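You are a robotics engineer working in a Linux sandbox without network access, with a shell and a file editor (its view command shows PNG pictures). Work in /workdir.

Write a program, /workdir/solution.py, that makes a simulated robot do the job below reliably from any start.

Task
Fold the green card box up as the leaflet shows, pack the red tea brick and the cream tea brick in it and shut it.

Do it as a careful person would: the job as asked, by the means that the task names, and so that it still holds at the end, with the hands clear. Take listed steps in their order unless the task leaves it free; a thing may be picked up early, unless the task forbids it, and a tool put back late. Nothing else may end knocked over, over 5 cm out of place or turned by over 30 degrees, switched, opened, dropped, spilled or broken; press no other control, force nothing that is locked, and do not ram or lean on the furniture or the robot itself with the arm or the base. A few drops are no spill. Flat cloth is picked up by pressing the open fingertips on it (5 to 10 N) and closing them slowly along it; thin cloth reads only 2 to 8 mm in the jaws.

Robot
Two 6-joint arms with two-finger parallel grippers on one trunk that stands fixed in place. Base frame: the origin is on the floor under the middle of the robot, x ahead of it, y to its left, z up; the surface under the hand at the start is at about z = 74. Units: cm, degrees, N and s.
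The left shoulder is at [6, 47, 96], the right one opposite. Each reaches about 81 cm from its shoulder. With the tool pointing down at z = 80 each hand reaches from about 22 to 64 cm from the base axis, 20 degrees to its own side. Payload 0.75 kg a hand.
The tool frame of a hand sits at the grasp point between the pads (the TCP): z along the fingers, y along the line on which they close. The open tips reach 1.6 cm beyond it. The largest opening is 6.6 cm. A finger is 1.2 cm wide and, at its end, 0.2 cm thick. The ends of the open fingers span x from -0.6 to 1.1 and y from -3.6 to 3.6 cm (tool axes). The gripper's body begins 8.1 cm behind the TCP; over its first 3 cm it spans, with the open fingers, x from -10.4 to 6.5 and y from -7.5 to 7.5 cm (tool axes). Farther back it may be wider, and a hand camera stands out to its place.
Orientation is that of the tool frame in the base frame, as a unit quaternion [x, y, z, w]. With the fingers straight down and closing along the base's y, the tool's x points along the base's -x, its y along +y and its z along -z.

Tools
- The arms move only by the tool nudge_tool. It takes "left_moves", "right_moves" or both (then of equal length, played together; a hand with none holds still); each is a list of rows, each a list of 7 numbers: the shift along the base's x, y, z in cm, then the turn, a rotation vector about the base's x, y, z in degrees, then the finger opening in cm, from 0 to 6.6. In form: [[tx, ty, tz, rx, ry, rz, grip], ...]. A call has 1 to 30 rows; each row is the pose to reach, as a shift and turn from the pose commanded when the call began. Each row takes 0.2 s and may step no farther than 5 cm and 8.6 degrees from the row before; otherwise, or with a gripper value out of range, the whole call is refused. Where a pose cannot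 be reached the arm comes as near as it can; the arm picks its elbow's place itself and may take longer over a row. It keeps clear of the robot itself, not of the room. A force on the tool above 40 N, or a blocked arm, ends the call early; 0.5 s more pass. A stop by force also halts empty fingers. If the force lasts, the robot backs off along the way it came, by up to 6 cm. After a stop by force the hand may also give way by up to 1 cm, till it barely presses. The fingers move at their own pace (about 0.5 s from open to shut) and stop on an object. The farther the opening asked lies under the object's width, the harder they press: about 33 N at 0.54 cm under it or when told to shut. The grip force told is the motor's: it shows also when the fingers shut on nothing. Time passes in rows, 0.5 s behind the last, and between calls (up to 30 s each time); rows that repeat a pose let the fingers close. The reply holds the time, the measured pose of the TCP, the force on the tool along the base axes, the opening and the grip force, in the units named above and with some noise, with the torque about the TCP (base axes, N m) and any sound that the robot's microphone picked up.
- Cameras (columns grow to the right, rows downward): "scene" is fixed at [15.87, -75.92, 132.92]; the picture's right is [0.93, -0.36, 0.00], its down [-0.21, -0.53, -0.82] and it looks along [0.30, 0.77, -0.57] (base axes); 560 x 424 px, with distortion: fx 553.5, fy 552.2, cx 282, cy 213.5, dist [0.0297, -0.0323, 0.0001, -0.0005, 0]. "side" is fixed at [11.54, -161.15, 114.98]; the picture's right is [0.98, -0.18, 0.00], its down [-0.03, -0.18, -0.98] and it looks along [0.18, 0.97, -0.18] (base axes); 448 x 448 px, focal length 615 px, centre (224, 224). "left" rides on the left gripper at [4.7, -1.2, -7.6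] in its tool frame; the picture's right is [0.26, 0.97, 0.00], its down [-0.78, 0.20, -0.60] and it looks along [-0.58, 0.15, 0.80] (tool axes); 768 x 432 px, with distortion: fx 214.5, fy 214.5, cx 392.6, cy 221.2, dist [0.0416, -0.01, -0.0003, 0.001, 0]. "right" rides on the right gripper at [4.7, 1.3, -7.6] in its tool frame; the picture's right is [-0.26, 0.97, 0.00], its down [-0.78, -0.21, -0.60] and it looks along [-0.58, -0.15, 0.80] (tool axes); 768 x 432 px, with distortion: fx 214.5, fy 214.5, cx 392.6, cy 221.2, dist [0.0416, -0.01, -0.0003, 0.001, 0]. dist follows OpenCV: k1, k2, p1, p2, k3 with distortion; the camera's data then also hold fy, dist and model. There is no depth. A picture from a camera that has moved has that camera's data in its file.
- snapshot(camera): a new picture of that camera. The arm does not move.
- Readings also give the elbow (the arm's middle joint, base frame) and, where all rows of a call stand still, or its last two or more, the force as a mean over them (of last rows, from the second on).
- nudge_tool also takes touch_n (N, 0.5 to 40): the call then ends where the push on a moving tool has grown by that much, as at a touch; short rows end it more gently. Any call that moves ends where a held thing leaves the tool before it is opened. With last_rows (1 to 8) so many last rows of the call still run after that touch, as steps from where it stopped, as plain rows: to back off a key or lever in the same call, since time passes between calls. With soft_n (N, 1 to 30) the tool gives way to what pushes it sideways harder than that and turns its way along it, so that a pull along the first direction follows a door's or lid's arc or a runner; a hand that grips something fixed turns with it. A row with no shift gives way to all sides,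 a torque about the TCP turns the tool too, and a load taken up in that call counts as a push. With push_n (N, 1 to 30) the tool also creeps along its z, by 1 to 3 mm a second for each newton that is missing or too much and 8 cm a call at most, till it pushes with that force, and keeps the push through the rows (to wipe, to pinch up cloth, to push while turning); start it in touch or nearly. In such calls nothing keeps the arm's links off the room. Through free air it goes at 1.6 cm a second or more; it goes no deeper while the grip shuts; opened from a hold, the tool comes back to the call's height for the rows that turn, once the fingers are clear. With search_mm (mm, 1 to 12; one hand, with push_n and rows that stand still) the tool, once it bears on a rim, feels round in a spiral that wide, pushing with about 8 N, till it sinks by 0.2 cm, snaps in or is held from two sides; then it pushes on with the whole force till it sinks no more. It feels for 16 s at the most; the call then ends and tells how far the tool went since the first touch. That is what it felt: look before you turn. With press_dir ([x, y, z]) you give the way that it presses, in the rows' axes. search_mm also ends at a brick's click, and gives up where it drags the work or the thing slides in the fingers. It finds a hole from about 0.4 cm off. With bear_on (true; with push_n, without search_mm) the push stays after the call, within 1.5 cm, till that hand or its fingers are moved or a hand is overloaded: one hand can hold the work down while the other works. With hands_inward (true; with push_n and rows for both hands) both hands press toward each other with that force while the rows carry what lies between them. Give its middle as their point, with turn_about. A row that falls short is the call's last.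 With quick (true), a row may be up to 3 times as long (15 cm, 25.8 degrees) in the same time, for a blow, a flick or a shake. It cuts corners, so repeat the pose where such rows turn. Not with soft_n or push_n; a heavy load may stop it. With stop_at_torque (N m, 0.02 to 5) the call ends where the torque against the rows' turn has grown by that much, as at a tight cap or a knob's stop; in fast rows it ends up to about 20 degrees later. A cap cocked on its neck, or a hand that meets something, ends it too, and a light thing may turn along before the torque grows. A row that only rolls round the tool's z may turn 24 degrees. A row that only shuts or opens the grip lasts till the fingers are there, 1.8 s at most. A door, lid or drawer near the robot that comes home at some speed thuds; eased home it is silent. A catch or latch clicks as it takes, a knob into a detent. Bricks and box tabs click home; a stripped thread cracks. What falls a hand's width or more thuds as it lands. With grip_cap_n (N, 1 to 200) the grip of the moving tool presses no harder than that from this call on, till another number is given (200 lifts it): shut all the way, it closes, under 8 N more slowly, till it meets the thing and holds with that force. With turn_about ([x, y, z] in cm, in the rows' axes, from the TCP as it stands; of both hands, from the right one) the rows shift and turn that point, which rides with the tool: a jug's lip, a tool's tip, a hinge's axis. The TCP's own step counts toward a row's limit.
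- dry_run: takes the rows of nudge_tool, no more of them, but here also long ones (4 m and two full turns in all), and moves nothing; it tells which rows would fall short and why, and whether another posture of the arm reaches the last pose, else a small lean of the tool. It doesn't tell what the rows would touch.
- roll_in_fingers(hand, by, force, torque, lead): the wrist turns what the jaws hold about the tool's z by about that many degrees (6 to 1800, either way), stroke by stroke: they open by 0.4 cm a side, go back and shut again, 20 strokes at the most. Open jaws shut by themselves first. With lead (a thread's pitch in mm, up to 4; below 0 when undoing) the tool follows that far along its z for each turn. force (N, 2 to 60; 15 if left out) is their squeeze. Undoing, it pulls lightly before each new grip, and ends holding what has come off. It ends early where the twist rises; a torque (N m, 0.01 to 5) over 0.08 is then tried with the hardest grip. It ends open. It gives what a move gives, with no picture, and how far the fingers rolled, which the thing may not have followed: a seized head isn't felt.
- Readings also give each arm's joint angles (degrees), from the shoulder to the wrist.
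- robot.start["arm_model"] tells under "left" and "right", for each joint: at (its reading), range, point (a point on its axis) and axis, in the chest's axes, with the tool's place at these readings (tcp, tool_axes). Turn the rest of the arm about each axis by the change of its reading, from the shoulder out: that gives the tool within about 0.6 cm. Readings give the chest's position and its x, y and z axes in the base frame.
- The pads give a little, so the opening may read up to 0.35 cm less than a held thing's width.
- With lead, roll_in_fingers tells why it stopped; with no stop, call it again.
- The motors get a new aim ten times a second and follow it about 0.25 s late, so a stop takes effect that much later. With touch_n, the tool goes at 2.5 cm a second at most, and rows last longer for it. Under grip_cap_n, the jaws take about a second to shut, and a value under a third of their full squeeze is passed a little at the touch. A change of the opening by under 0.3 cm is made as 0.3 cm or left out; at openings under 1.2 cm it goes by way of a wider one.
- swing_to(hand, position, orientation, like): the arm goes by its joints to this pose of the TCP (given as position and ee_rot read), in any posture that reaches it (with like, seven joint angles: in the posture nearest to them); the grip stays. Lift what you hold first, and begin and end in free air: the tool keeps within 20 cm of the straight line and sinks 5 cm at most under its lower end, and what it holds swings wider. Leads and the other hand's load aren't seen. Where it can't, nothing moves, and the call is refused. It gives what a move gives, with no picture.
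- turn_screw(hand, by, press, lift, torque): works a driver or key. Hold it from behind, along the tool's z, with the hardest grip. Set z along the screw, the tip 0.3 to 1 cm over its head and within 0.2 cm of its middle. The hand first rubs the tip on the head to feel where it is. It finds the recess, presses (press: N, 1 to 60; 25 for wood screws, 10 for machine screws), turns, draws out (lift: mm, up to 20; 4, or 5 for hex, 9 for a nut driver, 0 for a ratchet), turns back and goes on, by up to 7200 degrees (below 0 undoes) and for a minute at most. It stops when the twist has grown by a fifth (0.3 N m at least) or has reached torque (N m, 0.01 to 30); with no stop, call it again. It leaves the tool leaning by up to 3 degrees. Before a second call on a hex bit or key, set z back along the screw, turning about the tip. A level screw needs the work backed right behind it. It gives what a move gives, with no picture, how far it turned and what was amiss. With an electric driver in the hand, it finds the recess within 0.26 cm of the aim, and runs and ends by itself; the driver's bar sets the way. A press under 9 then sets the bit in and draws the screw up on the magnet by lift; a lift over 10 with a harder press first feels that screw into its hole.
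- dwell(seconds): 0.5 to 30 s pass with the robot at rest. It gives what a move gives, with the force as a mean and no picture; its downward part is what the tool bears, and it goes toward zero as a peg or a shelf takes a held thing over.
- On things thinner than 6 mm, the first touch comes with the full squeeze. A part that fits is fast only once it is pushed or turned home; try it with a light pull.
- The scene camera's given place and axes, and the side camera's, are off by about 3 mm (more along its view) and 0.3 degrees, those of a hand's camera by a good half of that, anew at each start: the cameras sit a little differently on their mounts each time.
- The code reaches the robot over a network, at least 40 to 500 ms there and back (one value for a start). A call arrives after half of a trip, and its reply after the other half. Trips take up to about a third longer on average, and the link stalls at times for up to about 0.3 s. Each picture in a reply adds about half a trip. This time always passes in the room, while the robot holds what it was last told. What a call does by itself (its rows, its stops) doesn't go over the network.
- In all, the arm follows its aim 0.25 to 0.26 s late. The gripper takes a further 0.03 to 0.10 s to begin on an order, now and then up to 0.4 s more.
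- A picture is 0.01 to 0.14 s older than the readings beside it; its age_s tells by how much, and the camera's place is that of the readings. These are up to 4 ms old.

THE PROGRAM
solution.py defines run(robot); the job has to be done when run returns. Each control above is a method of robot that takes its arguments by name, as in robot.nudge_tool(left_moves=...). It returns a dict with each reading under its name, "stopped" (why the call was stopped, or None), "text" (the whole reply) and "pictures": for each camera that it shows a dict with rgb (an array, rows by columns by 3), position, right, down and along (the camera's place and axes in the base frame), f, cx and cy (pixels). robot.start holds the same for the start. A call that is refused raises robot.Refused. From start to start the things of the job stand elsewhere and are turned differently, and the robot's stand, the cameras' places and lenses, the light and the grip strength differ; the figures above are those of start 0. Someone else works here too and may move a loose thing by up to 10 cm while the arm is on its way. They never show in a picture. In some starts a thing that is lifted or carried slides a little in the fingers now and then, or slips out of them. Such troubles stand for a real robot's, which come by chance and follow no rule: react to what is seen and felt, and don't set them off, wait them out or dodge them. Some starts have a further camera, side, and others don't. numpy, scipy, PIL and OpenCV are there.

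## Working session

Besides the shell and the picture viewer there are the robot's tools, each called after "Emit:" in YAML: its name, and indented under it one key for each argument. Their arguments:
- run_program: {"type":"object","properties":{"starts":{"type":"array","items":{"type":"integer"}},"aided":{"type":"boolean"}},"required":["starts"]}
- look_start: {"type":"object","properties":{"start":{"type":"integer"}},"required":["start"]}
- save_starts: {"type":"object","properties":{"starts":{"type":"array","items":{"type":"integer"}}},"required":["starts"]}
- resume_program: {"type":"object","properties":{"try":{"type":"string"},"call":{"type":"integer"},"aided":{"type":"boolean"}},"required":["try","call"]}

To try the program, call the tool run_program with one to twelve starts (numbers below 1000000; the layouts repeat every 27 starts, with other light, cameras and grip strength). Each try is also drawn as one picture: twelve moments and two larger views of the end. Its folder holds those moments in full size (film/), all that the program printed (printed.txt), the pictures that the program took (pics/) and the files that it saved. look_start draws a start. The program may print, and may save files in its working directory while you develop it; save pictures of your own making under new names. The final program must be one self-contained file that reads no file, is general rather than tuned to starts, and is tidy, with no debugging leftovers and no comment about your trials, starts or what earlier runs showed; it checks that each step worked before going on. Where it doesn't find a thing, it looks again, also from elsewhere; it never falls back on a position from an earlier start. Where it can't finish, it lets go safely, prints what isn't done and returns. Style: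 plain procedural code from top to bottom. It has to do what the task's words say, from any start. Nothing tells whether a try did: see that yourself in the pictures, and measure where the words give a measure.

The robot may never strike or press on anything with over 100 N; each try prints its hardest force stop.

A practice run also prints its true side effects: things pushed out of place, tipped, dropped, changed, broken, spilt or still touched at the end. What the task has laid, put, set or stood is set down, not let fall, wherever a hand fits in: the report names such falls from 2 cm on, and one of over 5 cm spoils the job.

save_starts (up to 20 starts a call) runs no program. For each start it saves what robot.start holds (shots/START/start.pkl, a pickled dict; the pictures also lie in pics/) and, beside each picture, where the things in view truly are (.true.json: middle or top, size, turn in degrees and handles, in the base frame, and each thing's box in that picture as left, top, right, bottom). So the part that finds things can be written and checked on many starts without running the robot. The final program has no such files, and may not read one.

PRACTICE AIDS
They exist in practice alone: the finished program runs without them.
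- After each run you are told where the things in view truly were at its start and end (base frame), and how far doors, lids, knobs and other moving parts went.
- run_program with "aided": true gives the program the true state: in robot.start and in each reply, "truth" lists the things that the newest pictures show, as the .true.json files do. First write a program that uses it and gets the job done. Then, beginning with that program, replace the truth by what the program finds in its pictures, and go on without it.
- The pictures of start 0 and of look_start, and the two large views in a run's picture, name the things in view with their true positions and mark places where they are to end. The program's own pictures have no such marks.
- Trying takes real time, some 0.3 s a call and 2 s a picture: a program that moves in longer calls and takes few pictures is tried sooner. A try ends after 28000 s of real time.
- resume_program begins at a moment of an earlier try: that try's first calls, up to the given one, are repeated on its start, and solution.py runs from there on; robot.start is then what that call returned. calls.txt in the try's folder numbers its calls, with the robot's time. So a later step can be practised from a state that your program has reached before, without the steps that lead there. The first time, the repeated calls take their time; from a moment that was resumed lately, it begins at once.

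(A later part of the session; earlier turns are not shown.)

View /workdir/m0.png

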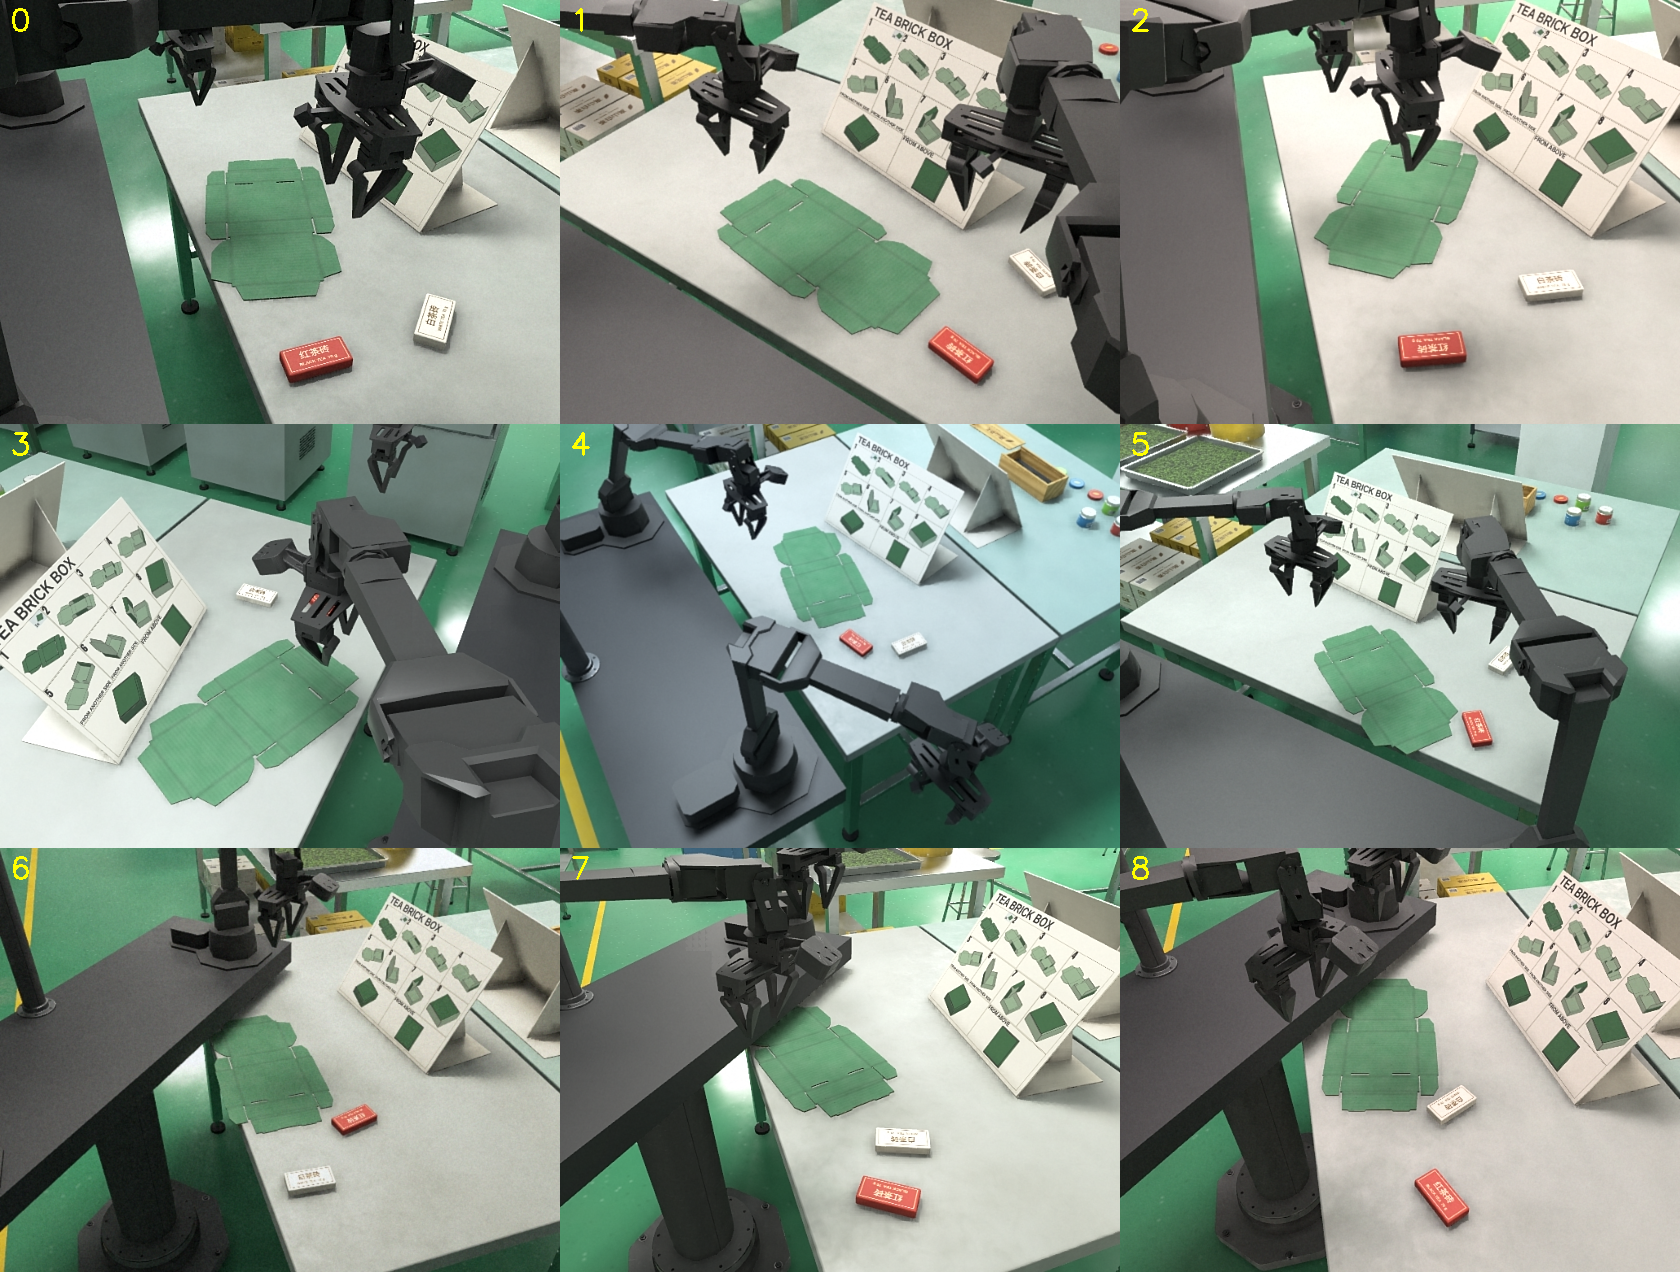

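View /workdir/m1.png

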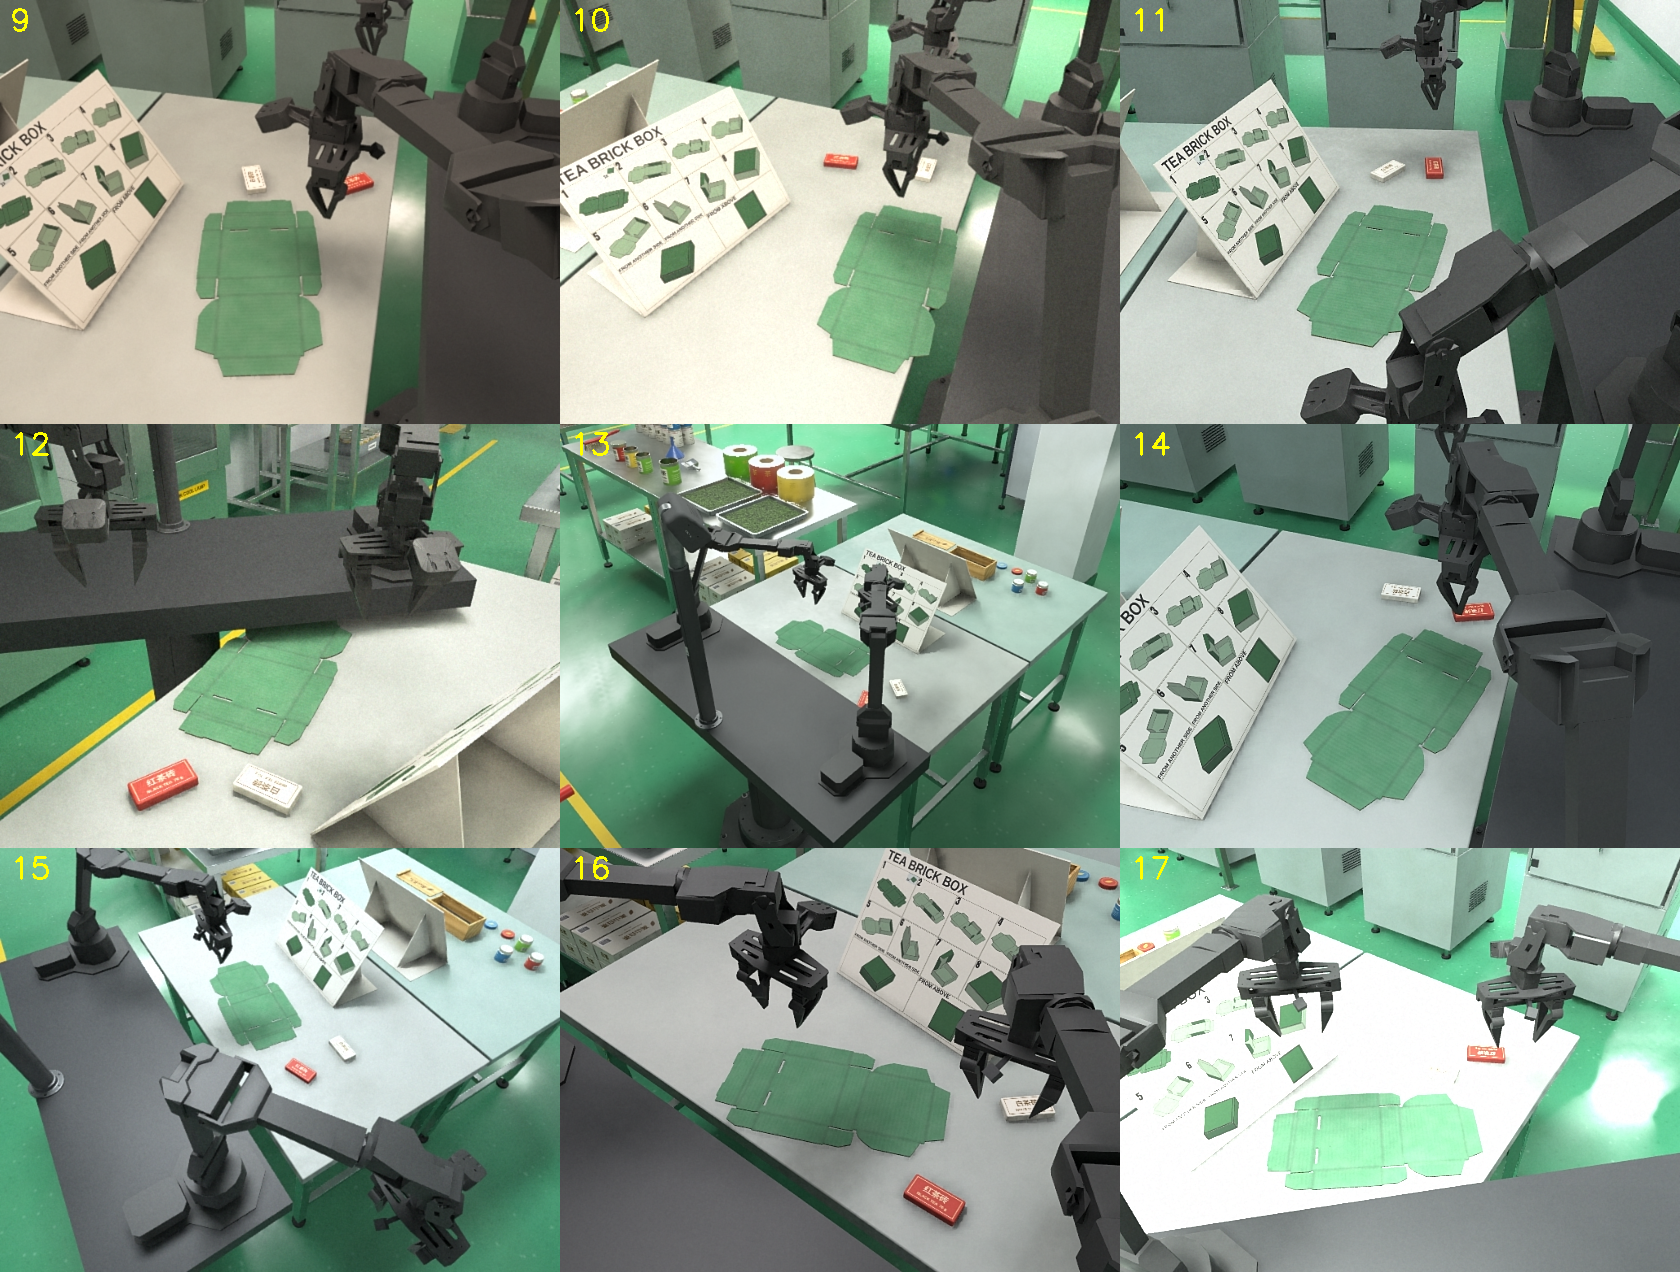

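View /workdir/m2.png

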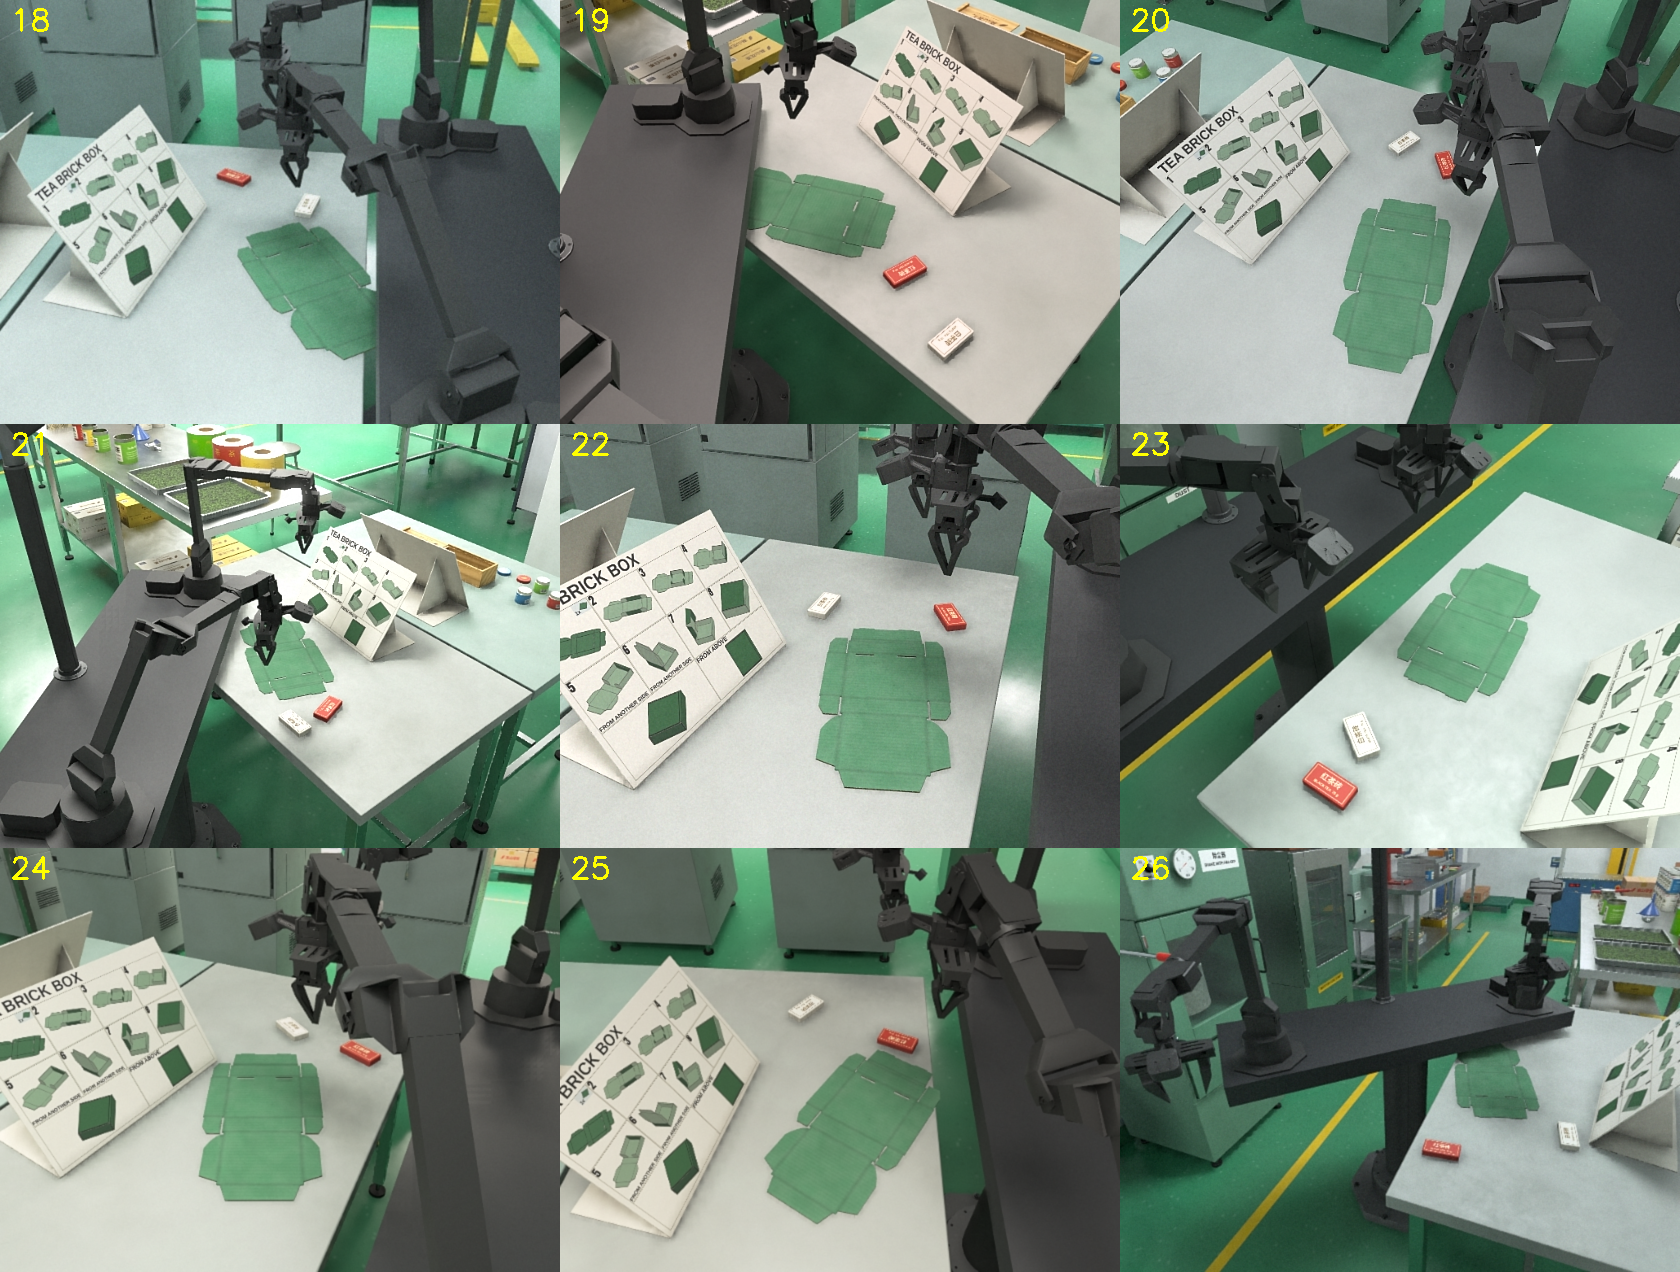

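```bash
cd /workdir; cat > solution.py <<'E'
import numpy as np, os, sys
from scipy.spatial.transform import Rotation as R

def run(robot):
    print(os.getcwd(), os.listdir('.'), sys.version)
    print([a for a in dir(robot) if not a.startswith('_')])
    s = robot.start
    def go(hand, p0, p1, rv=(0,0,0), g=6.6):
        d = np.array(p1)-np.array(p0)
        n = int(max(np.linalg.norm(d)/3, np.linalg.norm(rv)/6, 1))+1
        rows = [list(d*(i+1)/n)+list(np.array(rv)*(i+1)/n)+[g] for i in range(n)]
        r = robot.nudge_tool(**{hand+'_moves': rows})
        print(r['text'], list(r['pictures']))
        return r
    r = go('left', s['left_position'], [48, 8, 92])
    r = go('left', [48,8,92], [55, 8, 90], (0,-15,0))
    r = go('left', [55,8,90], [55, 0, 90])
    r = go('left', [55,0,90], [55, 16, 90])
    r = go('left', [55,16,90], [40, 8, 88], (0,15+30,0))
    r = go('left', [40,8,88], [40, -6, 88])
E
```

```text
(no output)
```

Emit:
run_program:
  starts: [0]
  aided: true

```text
start 0: the program ran to its end; ended at 10 s after 6 calls; force stops 0; side effects: none; picture: runs/003_start0/film.png
truly, at the start (base frame, cm): green card box middle [45.2, 8.4, 74.1], turned 165.0 degrees; tea brick middle [38.1, -31.0, 74.8], turned -2.0 degrees; green card box inside top [45.1, 8.3, 74.3], turned 165.0 degrees; tea brick middle [57.0, -30.6, 74.8], turned 46.0 degrees; green card box right side middle [35.8, 11.0, 74.1], turned to 0.0 degrees (shut 90.0, open 0.0); green card box right front ear middle [38.3, 19.8, 74.1], turned to -0.0 degrees (shut 90.0, open 0.0); green card box right back ear middle [33.5, 2.4, 74.1], turned to 0.0 degrees (shut 90.0, open 0.0); green card box front wall middle [47.6, 17.1, 74.1], turned to -0.0 degrees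 (shut 90.0, open 0.0); green card box back wall middle [42.8, -0.2, 74.1], turned to -0.0 degrees (shut 90.0, open 0.0); green card box wall top middle [48.2, 19.4, 74.1], turned to -0.0 degrees (shut 90.0, open 0.0); green card box inner wall middle [48.8, 21.7, 74.1], turned to 0.0 degrees (shut 90.0, open 0.0); green card box right lid wing middle [32.1, -6.3, 74.1], turned to 0.0 degrees (shut 90.0, open 0.0); green card box lid middle [40.6, -8.4, 74.1], turned to 0.0 degrees (shut 90.0, open 0.0); green card box left side middle [54.6, 5.8, 74.1], turned to 0.0 degrees (shut 90.0, open 0.0); green card box lid flap middle [38.5, -16.1, 74.1], turned to 0.0 degrees (shut 90.0, open 0.0); green card box left front ear middle [57.0, 14.7, 74.1], turned to -0.0 degrees (shut 90.0, open 0.0)
truly, at the end (base frame, cm): green card box middle [45.2, 8.4, 74.1], turned 165.0 degrees; tea brick middle [38.1, -31.0, 74.8], turned -2.0 degrees; green card box inside top [45.1, 8.3, 74.3], turned 165.0 degrees; tea brick middle [57.0, -30.6, 74.8], turned 46.0 degrees; green card box right side middle [35.8, 11.0, 74.1], turned to 0.0 degrees (shut 90.0, open 0.0); green card box back wall middle [42.8, -0.2, 74.1], turned to -0.0 degrees (shut 90.0, open 0.0); green card box right back ear middle [33.5, 2.4, 74.1], turned to 0.0 degrees (shut 90.0, open 0.0); green card box front wall middle [47.6, 17.1, 74.1], turned to -0.0 degrees (shut 90.0, open 0.0); green card box right front ear middle [38.3, 19.8, 74.1], turned to -0.0 degrees (shut 90.0, open 0.0); green card box wall top middle [48.2, 19.4, 74.1], turned to -0.0 degrees (shut 90.0, open 0.0); green card box left side middle [54.6, 5.8, 74.1], turned to 0.0 degrees (shut 90.0, open 0.0); green card box left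 back ear middle [52.2, -2.7, 74.1], turned to 0.0 degrees (shut 90.0, open 0.0); green card box lid middle [40.6, -8.4, 74.1], turned to 0.0 degrees (shut 90.0, open 0.0); green card box right lid wing middle [32.1, -6.3, 74.1], turned to 0.0 degrees (shut 90.0, open 0.0); green card box inner wall middle [48.8, 21.7, 74.1], turned to 0.0 degrees (shut 90.0, open 0.0); green card box left front ear middle [57.0, 14.7, 74.1], turned to -0.0 degrees (shut 90.0, open 0.0)
truly, parts that move: green card box right side turns from 90 (shut) to 0 (open) degrees: 0 at the start, 0 to 0 on the way, 0 at the end; green card box right front ear turns from 90 (shut) to 0 (open) degrees: -0 at the start, -0 to -0 on the way, -0 at the end; green card box right back ear turns from 90 (shut) to 0 (open) degrees: 0 at the start, 0 to 0 on the way, 0 at the end; green card box front wall turns from 90 (shut) to 0 (open) degrees: -0 at the start, -0 to -0 on the way, -0 at the end; green card box back wall turns from 90 (shut) to 0 (open) degrees: -0 at the start, -0 to -0 on the way, -0 at the end; green card box wall top turns from 90 (shut) to 0 (open) degrees: -0 at the start, -0 to -0 on the way, -0 at the end; green card box inner wall turns from 90 (shut) to 0 (open) degrees: 0 at the start, 0 to 0 on the way, 0 at the end; green card box right lid wing turns from 90 (shut) to 0 (open) degrees: 0 at the start, 0 to 0 on the way, 0 at the end
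 [[1.0, 0.0, 0.0], [0.0, 1.0, 0.0], [0.0, 0.0, 1.0]] []
time_s: 6.0
left_position: [54.92, 23.94, 88.75]
left_ee_rot: [0.0, 0.994, 0.009, 0.113]
left_ft_force: [5.4, -3.6, -0.9]
left_wrist_torque: [0.0, 0.04, 0.06]
left_grip_width: 6.59
left_finger_force: 0.2
left_joint angles: [27.8, 34.0, 0.0, 74.2, -7.9, 61.0, 30.9]
left_elbow: [25.2, 36.9, 117.61]
right_position: [40.65, -31.44, 101.7]
right_ee_rot: [-0.001, 1.0, -0.004, -0.008]
right_ft_force: [1.9, -0.1, 1.1]
right_wrist_torque: [-0.02, 0.03, -0.01]
right_grip_width: 6.59
right_finger_force: 0.0
right_joint angles: [24.2, 5.0, 0.0, 92.0, 0.0, 84.0, 24.1]
right_elbow: [13.8, -43.5, 125.4]
left joints allow a turn about the tool's z of: [200.0, -140.0]
chest position: [0.02, 0.01, 95.98]
chest axes: [[1.0, 0.0, 0.0], [0.0, 1.0, 0.0], [0.0, 0.0, 1.0]] []
time_s: 8.3
left_position: [40.04, 16.37, 87.95]
left_ee_rot: [-0.001, 0.965, 0.006, -0.262]
left_ft_force: [-4.8, 4.5, -0.3]
left_wrist_torque: [0.0, -0.04, 0.0]
left_grip_width: 6.59
left_finger_force: 0.1
left_joint angles: [35.0, 43.8, 0.0, 62.4, 16.5, 99.5, 34.0]
left_elbow: [26.5, 32.6, 113.5]
right_position: [40.64, -31.44, 101.69]
right_ee_rot: [-0.001, 1.0, -0.004, -0.008]
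right_ft_force: [0.1, 0.0, 0.2]
right_wrist_torque: [-0.02, -0.01, 0.01]
right_grip_width: 6.59
right_finger_force: 0.0
right_joint angles: [24.2, 5.0, 0.0, 92.1, 0.0, 84.0, 24.1]
right_elbow: [13.8, -43.5, 125.4]
left joints allow a turn about the tool's z of: [210.0, -140.0]
chest position: [0.02, 0.01, 95.98]
chest axes: [[1.0, 0.0, 0.0], [0.0, 1.0, 0.0], [0.0, 0.0, 1.0]] []
time_s: 9.8
left_position: [40.48, 7.25, 88.5]
left_ee_rot: [-0.001, 0.966, 0.003, -0.26]
left_ft_force: [-3.4, 3.5, 2.4]
left_wrist_torque: [-0.03, -0.11, -0.02]
left_grip_width: 6.59
left_finger_force: 0.0
left_joint angles: [41.8, 67.6, 0.0, 15.1, 22.3, 119.0, 49.1]
left_elbow: [28.39, 26.99, 101.89]
left hand out of reach, approached as far as the arm can: row 4 (row 4: joint 2 at its end (1 is at the shoulder); short by 2.1 cm and 0.0 degrees)
right_position: [40.64, -31.45, 101.69]
right_ee_rot: [-0.001, 1.0, -0.004, -0.008]
right_ft_force: [0.4, 0.5, 0.1]
right_wrist_torque: [0.03, 0.0, 0.04]
right_grip_width: 6.59
right_finger_force: 0.0
right_joint angles: [24.2, 5.0, 0.0, 92.1, 0.0, 84.0, 24.1]
right_elbow: [13.8, -43.5, 125.4]
left joints allow a turn about the tool's z of: [220.0, -120.0]
chest position: [0.02, 0.01, 95.98]
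chest axes: [[1.0, 0.0, 0.0], [0.0, 1.0, 0.0], [0.0, 0.0, 1.0]] []
```

```bash
cd /workdir; ls -R runs/003_start0; head -5 runs/003_start0/printed.txt; cat runs/003_start0/calls.txt; ls pics
```

```text
runs/003_start0:
calls.txt
film
film.png
pics
printed.txt
solution.py

runs/003_start0/film:
00_0s.png
01_0s.png
02_0s.png
03_6s.png
04_6s.png
05_6s.png
06_6s.png
07_6s.png
08_6s.png
09_10s.png
10_10s.png
11_10s.png

runs/003_start0/pics:
000_left.json
000_left.png
000_right.json
000_right.png
000_scene.json
000_scene.png
000_side.json
000_side.png
/workdir/runs/003_start0 ['.link', 'solution.py', 'printed.txt', 'pics'] 3.13.15 (main, Aug  5 2026, 12:25:43) [GCC 15.3.0]
['Refused', 'start']
time_s: 1.8
left_position: [47.95, 7.79, 91.67]
left_ee_rot: [0.001, 1.0, 0.01, -0.01]
1 1.8 s nudge_tool
2 3.1 s nudge_tool
3 4.0 s nudge_tool
4 6.0 s nudge_tool
5 8.3 s nudge_tool
6 9.8 s nudge_tool
```

```bash
cd /workdir; cat > solution.py <<'E'
import numpy as np, os, sys
from scipy.spatial.transform import Rotation as R

def run(robot):
    st = {'r': robot.start}
    def go(hand, p1, q=None, g=6.6):
        r = st['r']
        d = np.array(p1)-np.array(r[hand+'_position'])
        rv = np.degrees((q*R.from_quat(r[hand+'_ee_rot']).inv()).as_rotvec())
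        n = int(max(np.linalg.norm(d)/3, np.linalg.norm(rv)/6, 1))+1
        rows = [list(d*(i+1)/n)+list(np.array(rv)*(i+1)/n)+[g] for i in range(n)]
        r = robot.nudge_tool(**{hand+'_moves': rows})
        st['r']=r
        print(r[hand+'_position'], r['stopped'], [l for l in r['text'].split('\n') if 'reach' in l])
        s=robot.snapshot(camera=hand)
        print({k:type(v) for k,v in s.items()})
        return r
    D = R.from_quat([0,1,0,0])
    def ori(yaw, pitch):
        return R.from_euler('z',yaw,degrees=True)*R.from_euler('y',-pitch,degrees=True)*D
    go('left', [56, 16, 92], ori(0,15))
    go('left', [58, 10, 92], ori(-10,20))
    go('left', [58, 20, 88], ori(0,25))
    go('left', [45, 18, 86], ori(0,-30))
    go('left', [45, 12, 84], ori(0,-20))
    go('right', [42, -12, 86], ori(0,-25))
    go('right', [38, -30, 84], ori(0,-10))
    robot.snapshot(camera='scene')
E
```

```text
(no output)
```

Emit:
run_program:
  starts: [0]
  aided: true

```text
start 0: the program ran to its end; ended at 16 s after 15 calls; force stops 0; side effects: none; picture: runs/004_start0/film.png
truly, at the start (base frame, cm): green card box middle [45.2, 8.4, 74.1], turned 165.0 degrees; tea brick middle [38.1, -31.0, 74.8], turned -2.0 degrees; green card box inside top [45.1, 8.3, 74.3], turned 165.0 degrees; tea brick middle [57.0, -30.6, 74.8], turned 46.0 degrees; green card box right side middle [35.8, 11.0, 74.1], turned to 0.0 degrees (shut 90.0, open 0.0); green card box right front ear middle [38.3, 19.8, 74.1], turned to -0.0 degrees (shut 90.0, open 0.0); green card box right back ear middle [33.5, 2.4, 74.1], turned to 0.0 degrees (shut 90.0, open 0.0); green card box front wall middle [47.6, 17.1, 74.1], turned to -0.0 degrees (shut 90.0, open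 0.0); green card box back wall middle [42.8, -0.2, 74.1], turned to -0.0 degrees (shut 90.0, open 0.0); green card box wall top middle [48.2, 19.4, 74.1], turned to -0.0 degrees (shut 90.0, open 0.0); green card box inner wall middle [48.8, 21.7, 74.1], turned to 0.0 degrees (shut 90.0, open 0.0); green card box right lid wing middle [32.1, -6.3, 74.1], turned to 0.0 degrees (shut 90.0, open 0.0); green card box lid middle [40.6, -8.4, 74.1], turned to 0.0 degrees (shut 90.0, open 0.0); green card box left side middle [54.6, 5.8, 74.1], turned to 0.0 degrees (shut 90.0, open 0.0); green card box lid flap middle [38.5, -16.1, 74.1], turned to 0.0 degrees (shut 90.0, open 0.0); green card box left front ear middle [57.0, 14.7, 74.1], turned to -0.0 degrees (shut 90.0, open 0.0)
truly, at the end (base frame, cm): green card box middle [45.2, 8.4, 74.1], turned 165.0 degrees; tea brick middle [38.1, -31.0, 74.8], turned -2.0 degrees; green card box inside top [45.1, 8.3, 74.3], turned 165.0 degrees; tea brick middle [57.0, -30.6, 74.8], turned 46.0 degrees; green card box front wall middle [47.6, 17.1, 74.1], turned to -0.0 degrees (shut 90.0, open 0.0); green card box wall top middle [48.2, 19.4, 74.1], turned to -0.0 degrees (shut 90.0, open 0.0); green card box right side middle [35.8, 11.0, 74.1], turned to 0.0 degrees (shut 90.0, open 0.0); green card box right front ear middle [38.3, 19.8, 74.1], turned to -0.0 degrees (shut 90.0, open 0.0); green card box inner wall middle [48.8, 21.7, 74.1], turned to 0.0 degrees (shut 90.0, open 0.0); green card box left side middle [54.6, 5.8, 74.1], turned to 0.0 degrees (shut 90.0, open 0.0); green card box left front ear middle [57.0, 14.7, 74.1], turned to -0.0 degrees (shut 90.0, open 0.0); green card box back wall middle [42.8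, -0.2, 74.1], turned to -0.0 degrees (shut 90.0, open 0.0); green card box lid flap middle [38.5, -16.1, 74.1], turned to 0.0 degrees (shut 90.0, open 0.0); green card box right back ear middle [33.5, 2.4, 74.1], turned to 0.0 degrees (shut 90.0, open 0.0); green card box left back ear middle [52.2, -2.7, 74.1], turned to 0.0 degrees (shut 90.0, open 0.0); green card box lid middle [40.6, -8.4, 74.1], turned to 0.0 degrees (shut 90.0, open 0.0)
truly, parts that move: green card box right side turns from 90 (shut) to 0 (open) degrees: 0 at the start, 0 to 0 on the way, 0 at the end; green card box right front ear turns from 90 (shut) to 0 (open) degrees: -0 at the start, -0 to -0 on the way, -0 at the end; green card box right back ear turns from 90 (shut) to 0 (open) degrees: 0 at the start, 0 to 0 on the way, 0 at the end; green card box front wall turns from 90 (shut) to 0 (open) degrees: -0 at the start, -0 to -0 on the way, -0 at the end; green card box back wall turns from 90 (shut) to 0 (open) degrees: -0 at the start, -0 to -0 on the way, -0 at the end; green card box wall top turns from 90 (shut) to 0 (open) degrees: -0 at the start, -0 to -0 on the way, -0 at the end; green card box inner wall turns from 90 (shut) to 0 (open) degrees: 0 at the start, 0 to 0 on the way, 0 at the end; green card box right lid wing turns from 90 (shut) to 0 (open) degrees: 0 at the start, 0 to 0 on the way, 0 at the end
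[55.7, 15.93, 91.66] None []
{'stopped': <class 'NoneType'>, 'text': <class 'str'>, 'taken': <class 'str'>, 'truth': <class 'list'>, 'pictures': <class 'dict'>}
[58.32, 10.03, 91.85] None []
{'stopped': <class 'NoneType'>, 'text': <class 'str'>, 'taken': <class 'str'>, 'truth': <class 'list'>, 'pictures': <class 'dict'>}
[57.66, 19.73, 87.21] None []
{'stopped': <class 'NoneType'>, 'text': <class 'str'>, 'taken': <class 'str'>, 'truth': <class 'list'>, 'pictures': <class 'dict'>}
[45.0, 18.08, 87.42] None []
{'stopped': <class 'NoneType'>, 'text': <class 'str'>, 'taken': <class 'str'>, 'truth': <class 'list'>, 'pictures': <class 'dict'>}
[44.77, 12.2, 84.19] None []
{'stopped': <class 'NoneType'>, 'text': <class 'str'>, 'taken': <class 'str'>, 'truth': <class 'list'>, 'pictures': <class 'dict'>}
[41.92, -12.58, 86.05] None []
{'stopped': <class 'NoneType'>, 'text': <class 'str'>, 'taken': <class 'str'>, 'truth': <class 'list'>, 'pictures': <class 'dict'>}
[37.95, -29.17, 83.93] None []
{'stopped': <class 'NoneType'>, 'text': <class 'str'>, 'taken': <class 'str'>, 'truth': <class 'list'>, 'pictures': <class 'dict'>}
```

```bash
cd /workdir; ls runs/004_start0/pics; python3 - <<'E'
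import cv2,glob,numpy as np
f=sorted(glob.glob('/workdir/runs/004_start0/pics/*.png'))
f=[x for x in f if '000_' not in x]
print(f)
ims=[cv2.imread(x)[::-1,::-1] for x in f[:3]]
cv2.imwrite('/workdir/v.png',np.vstack([cv2.resize(ims[1],None,fx=2.2,fy=2.2,interpolation=cv2.INTER_CUBIC)]))
E
```

```text
000_left.json
000_left.png
000_right.json
000_right.png
000_scene.json
000_scene.png
000_side.json
000_side.png
002_left.json
002_left.png
004_left.json
004_left.png
007_left.json
007_left.png
009_left.json
009_left.png
011_left.json
011_left.png
014_right.json
014_right.png
016_right.json
016_right.png
017_scene.json
017_scene.png
['/workdir/runs/004_start0/pics/002_left.png', '/workdir/runs/004_start0/pics/004_left.png', '/workdir/runs/004_start0/pics/007_left.png', '/workdir/runs/004_start0/pics/009_left.png', '/workdir/runs/004_start0/pics/011_left.png', '/workdir/runs/004_start0/pics/014_right.png', '/workdir/runs/004_start0/pics/016_right.png', '/workdir/runs/004_start0/pics/017_scene.png']
```

View /workdir/v.png

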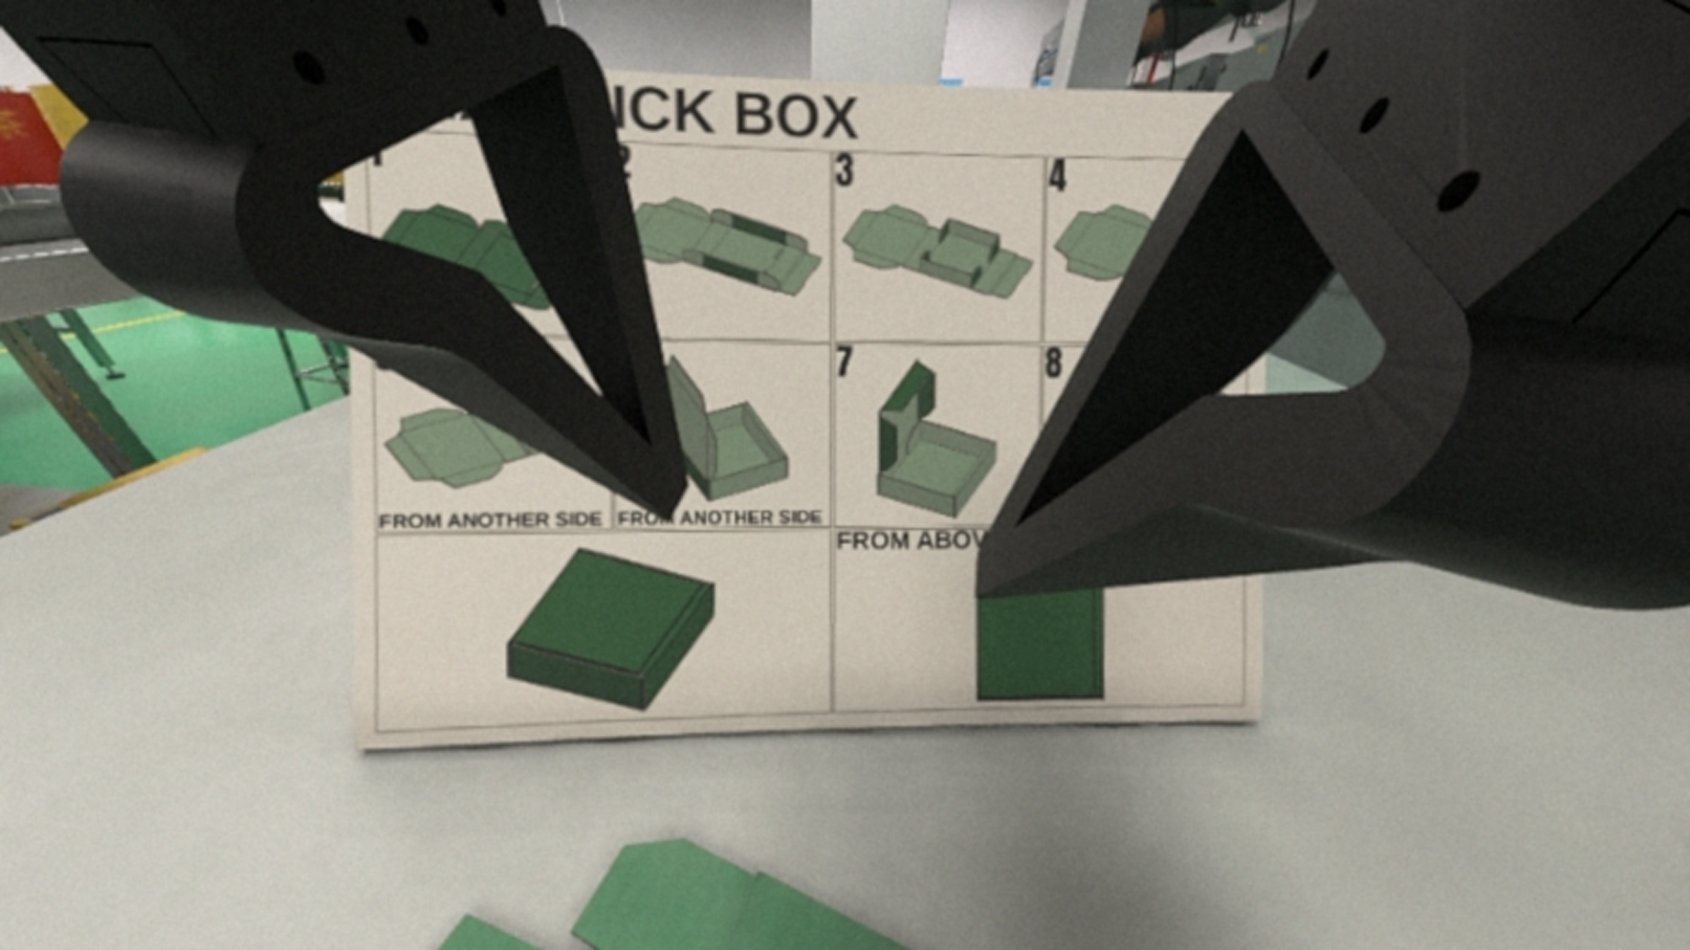

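```bash
cd /workdir; python3 - <<'E'
import cv2,glob,numpy as np
a=cv2.imread('runs/004_start0/pics/002_left.png')[::-1,::-1]
b=cv2.imread('runs/004_start0/pics/007_left.png')[::-1,::-1]
a=cv2.resize(a[0:260,150:700],None,fx=3,fy=3,interpolation=cv2.INTER_CUBIC)
b=cv2.resize(b[0:300,150:700],None,fx=3,fy=3,interpolation=cv2.INTER_CUBIC)
cv2.imwrite('v.png',np.vstack([a,b]))
E
```

```text
(no output)
```

View /workdir/v.png

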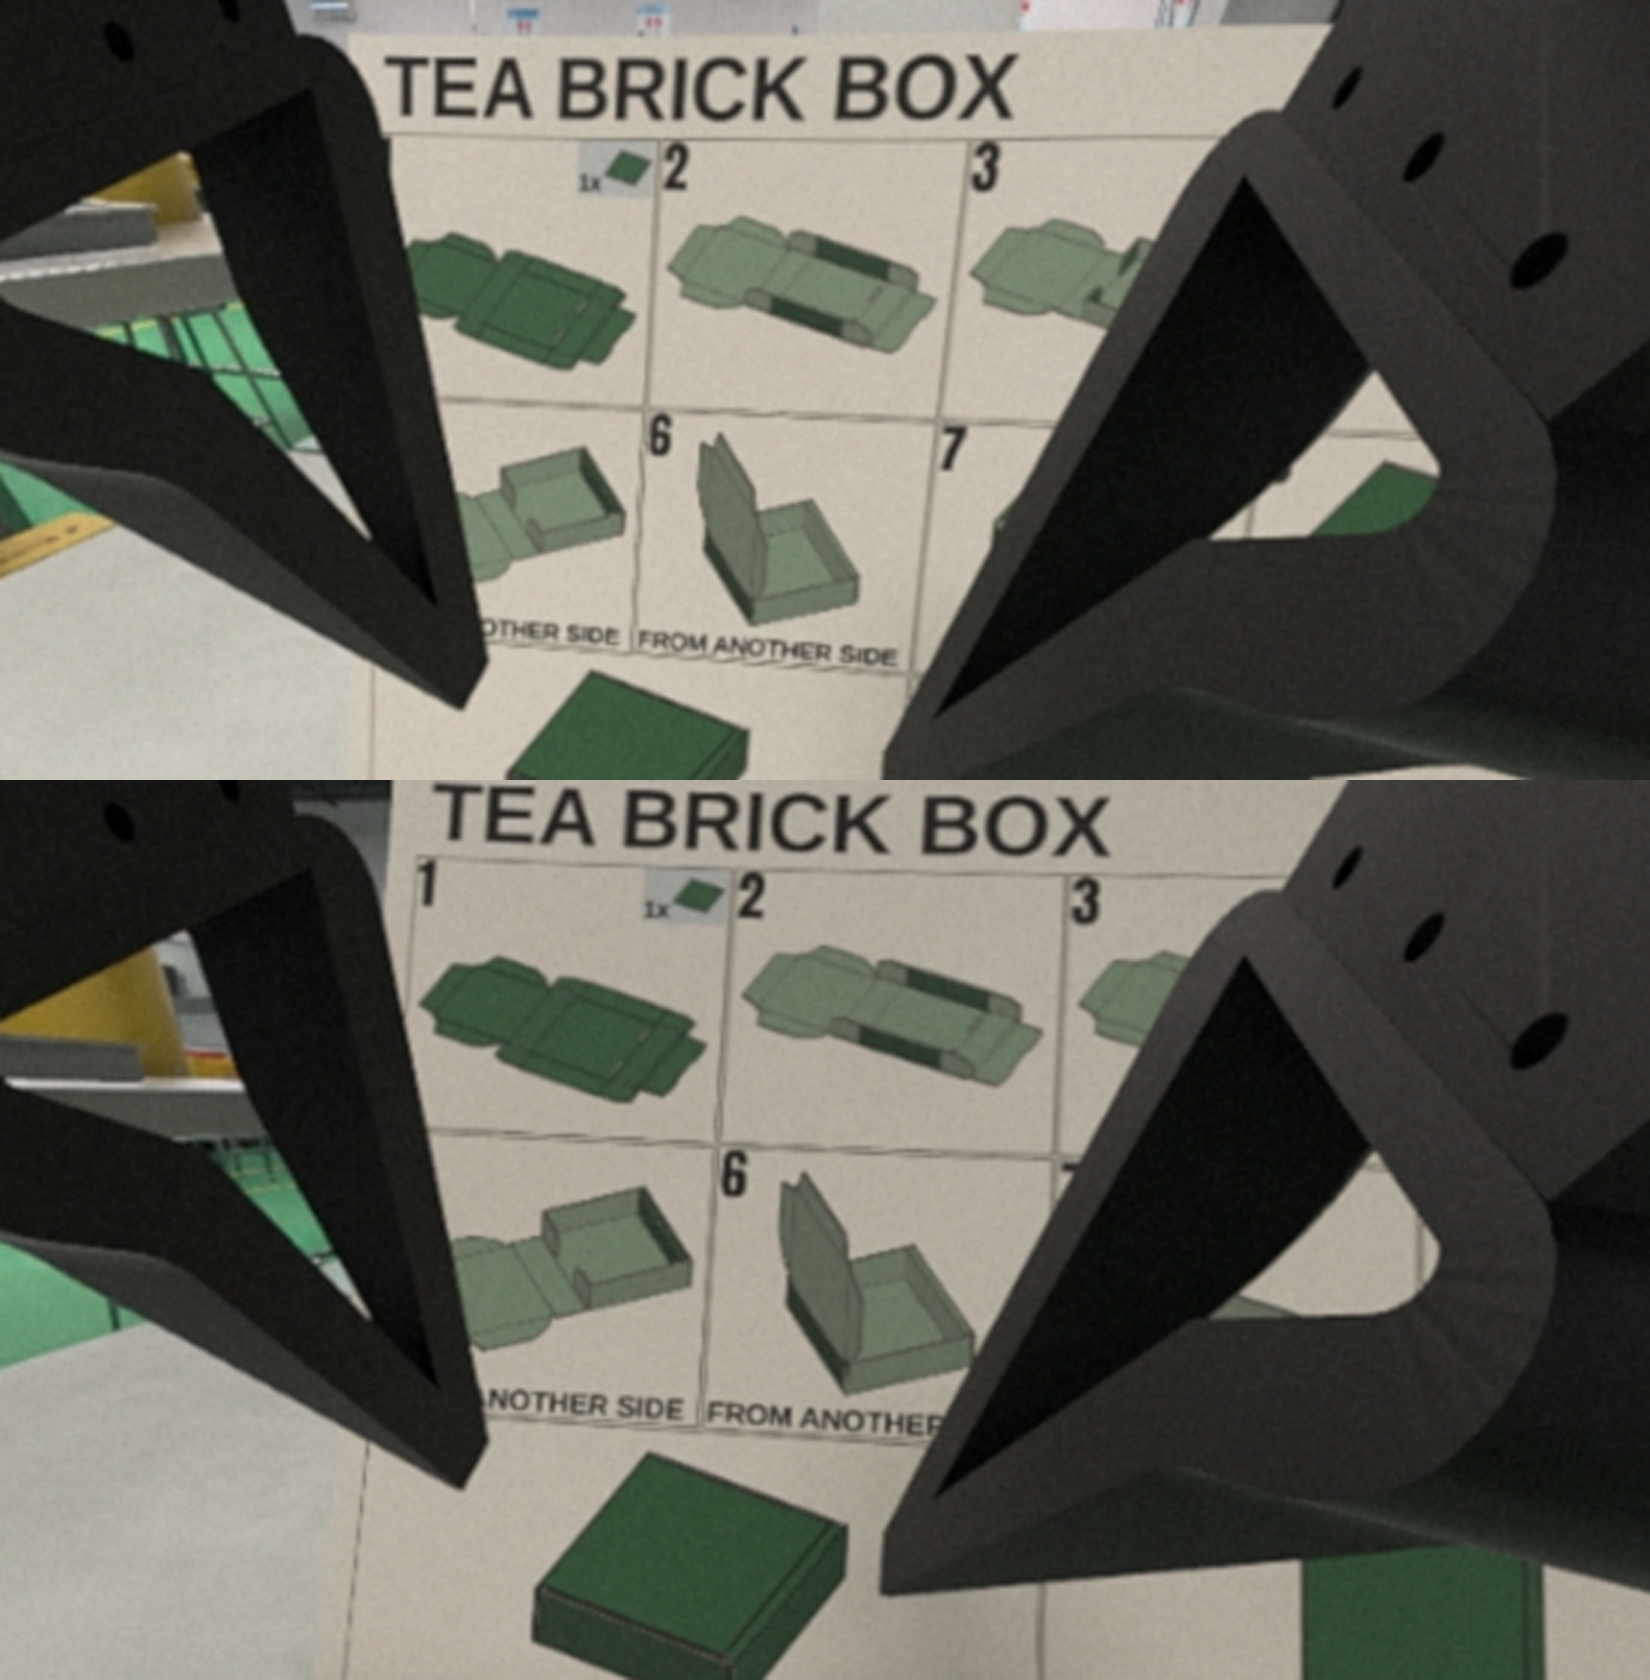

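```bash
cd /workdir; mkdir -p dev; cat > dev/cam.py <<'E'
import json,cv2,numpy as np
def load(png):
    c=json.load(open(png[:-4]+'.json'))
    c={k:(np.array(v,float) if isinstance(v,list) else v) for k,v in c.items()}
    c['rgb']=cv2.imread(png)[:,:,::-1].copy()
    return c
def project(c,P):
    P=np.asarray(P,float)
    d=P-c['position']
    z=d@c['along']; x=d@c['right']/z; y=d@c['down']/z
    if 'dist' in c:
        k1,k2,p1,p2,k3=c['dist']; r2=x*x+y*y
        rad=1+k1*r2+k2*r2*r2+k3*r2**3
        x,y=x*rad+2*p1*x*y+p2*(r2+2*x*x), y*rad+p1*(r2+2*y*y)+2*p2*x*y
    return np.stack([c['cx']+c['f']*x,c['cy']+c.get('fy',c['f'])*y],-1),z
def rectify(c,origin,ux,uy,rng,res):
    xs=np.arange(rng[0],rng[1],res); ys=np.arange(rng[3],rng[2],-res)
    X,Y=np.meshgrid(xs,ys)
    P=np.array(origin)+X[...,None]*ux+Y[...,None]*uy
    uv,z=project(c,P)
    uv[z<0.5]=-1
    return cv2.remap(c['rgb'],uv[...,0].astype('f4'),uv[...,1].astype('f4'),cv2.INTER_CUBIC)
E
python3 - <<'E'
import sys; sys.path.insert(0,'/workdir/dev')
from cam import *
a=cv2.imread('/workdir/shots/2/pics/000_scene.png')[0:230,330:560]
b=cv2.imread('/workdir/shots/22/pics/000_scene.png')[80:310,0:230]
cv2.imwrite('/workdir/v.png',cv2.resize(np.hstack([a,b]),None,fx=3.6,fy=3.6,interpolation=cv2.INTER_CUBIC))
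th=np.radians(74.8)
ux=np.array([np.cos(th),np.sin(th),0]); uy=np.array([-np.sin(th),np.cos(th),0])
o=[]
for n in ['009_left','014_right']:
    c=load(f'/workdir/runs/004_start0/pics/{n}.png')
    o.append(rectify(c,[45.2,8.4,74.3],ux,uy,[-30,20,-15,15],0.035))
cv2.imwrite('/workdir/v2.png',np.vstack(o)[:,:,::-1])
E
```

```text
(no output)
```

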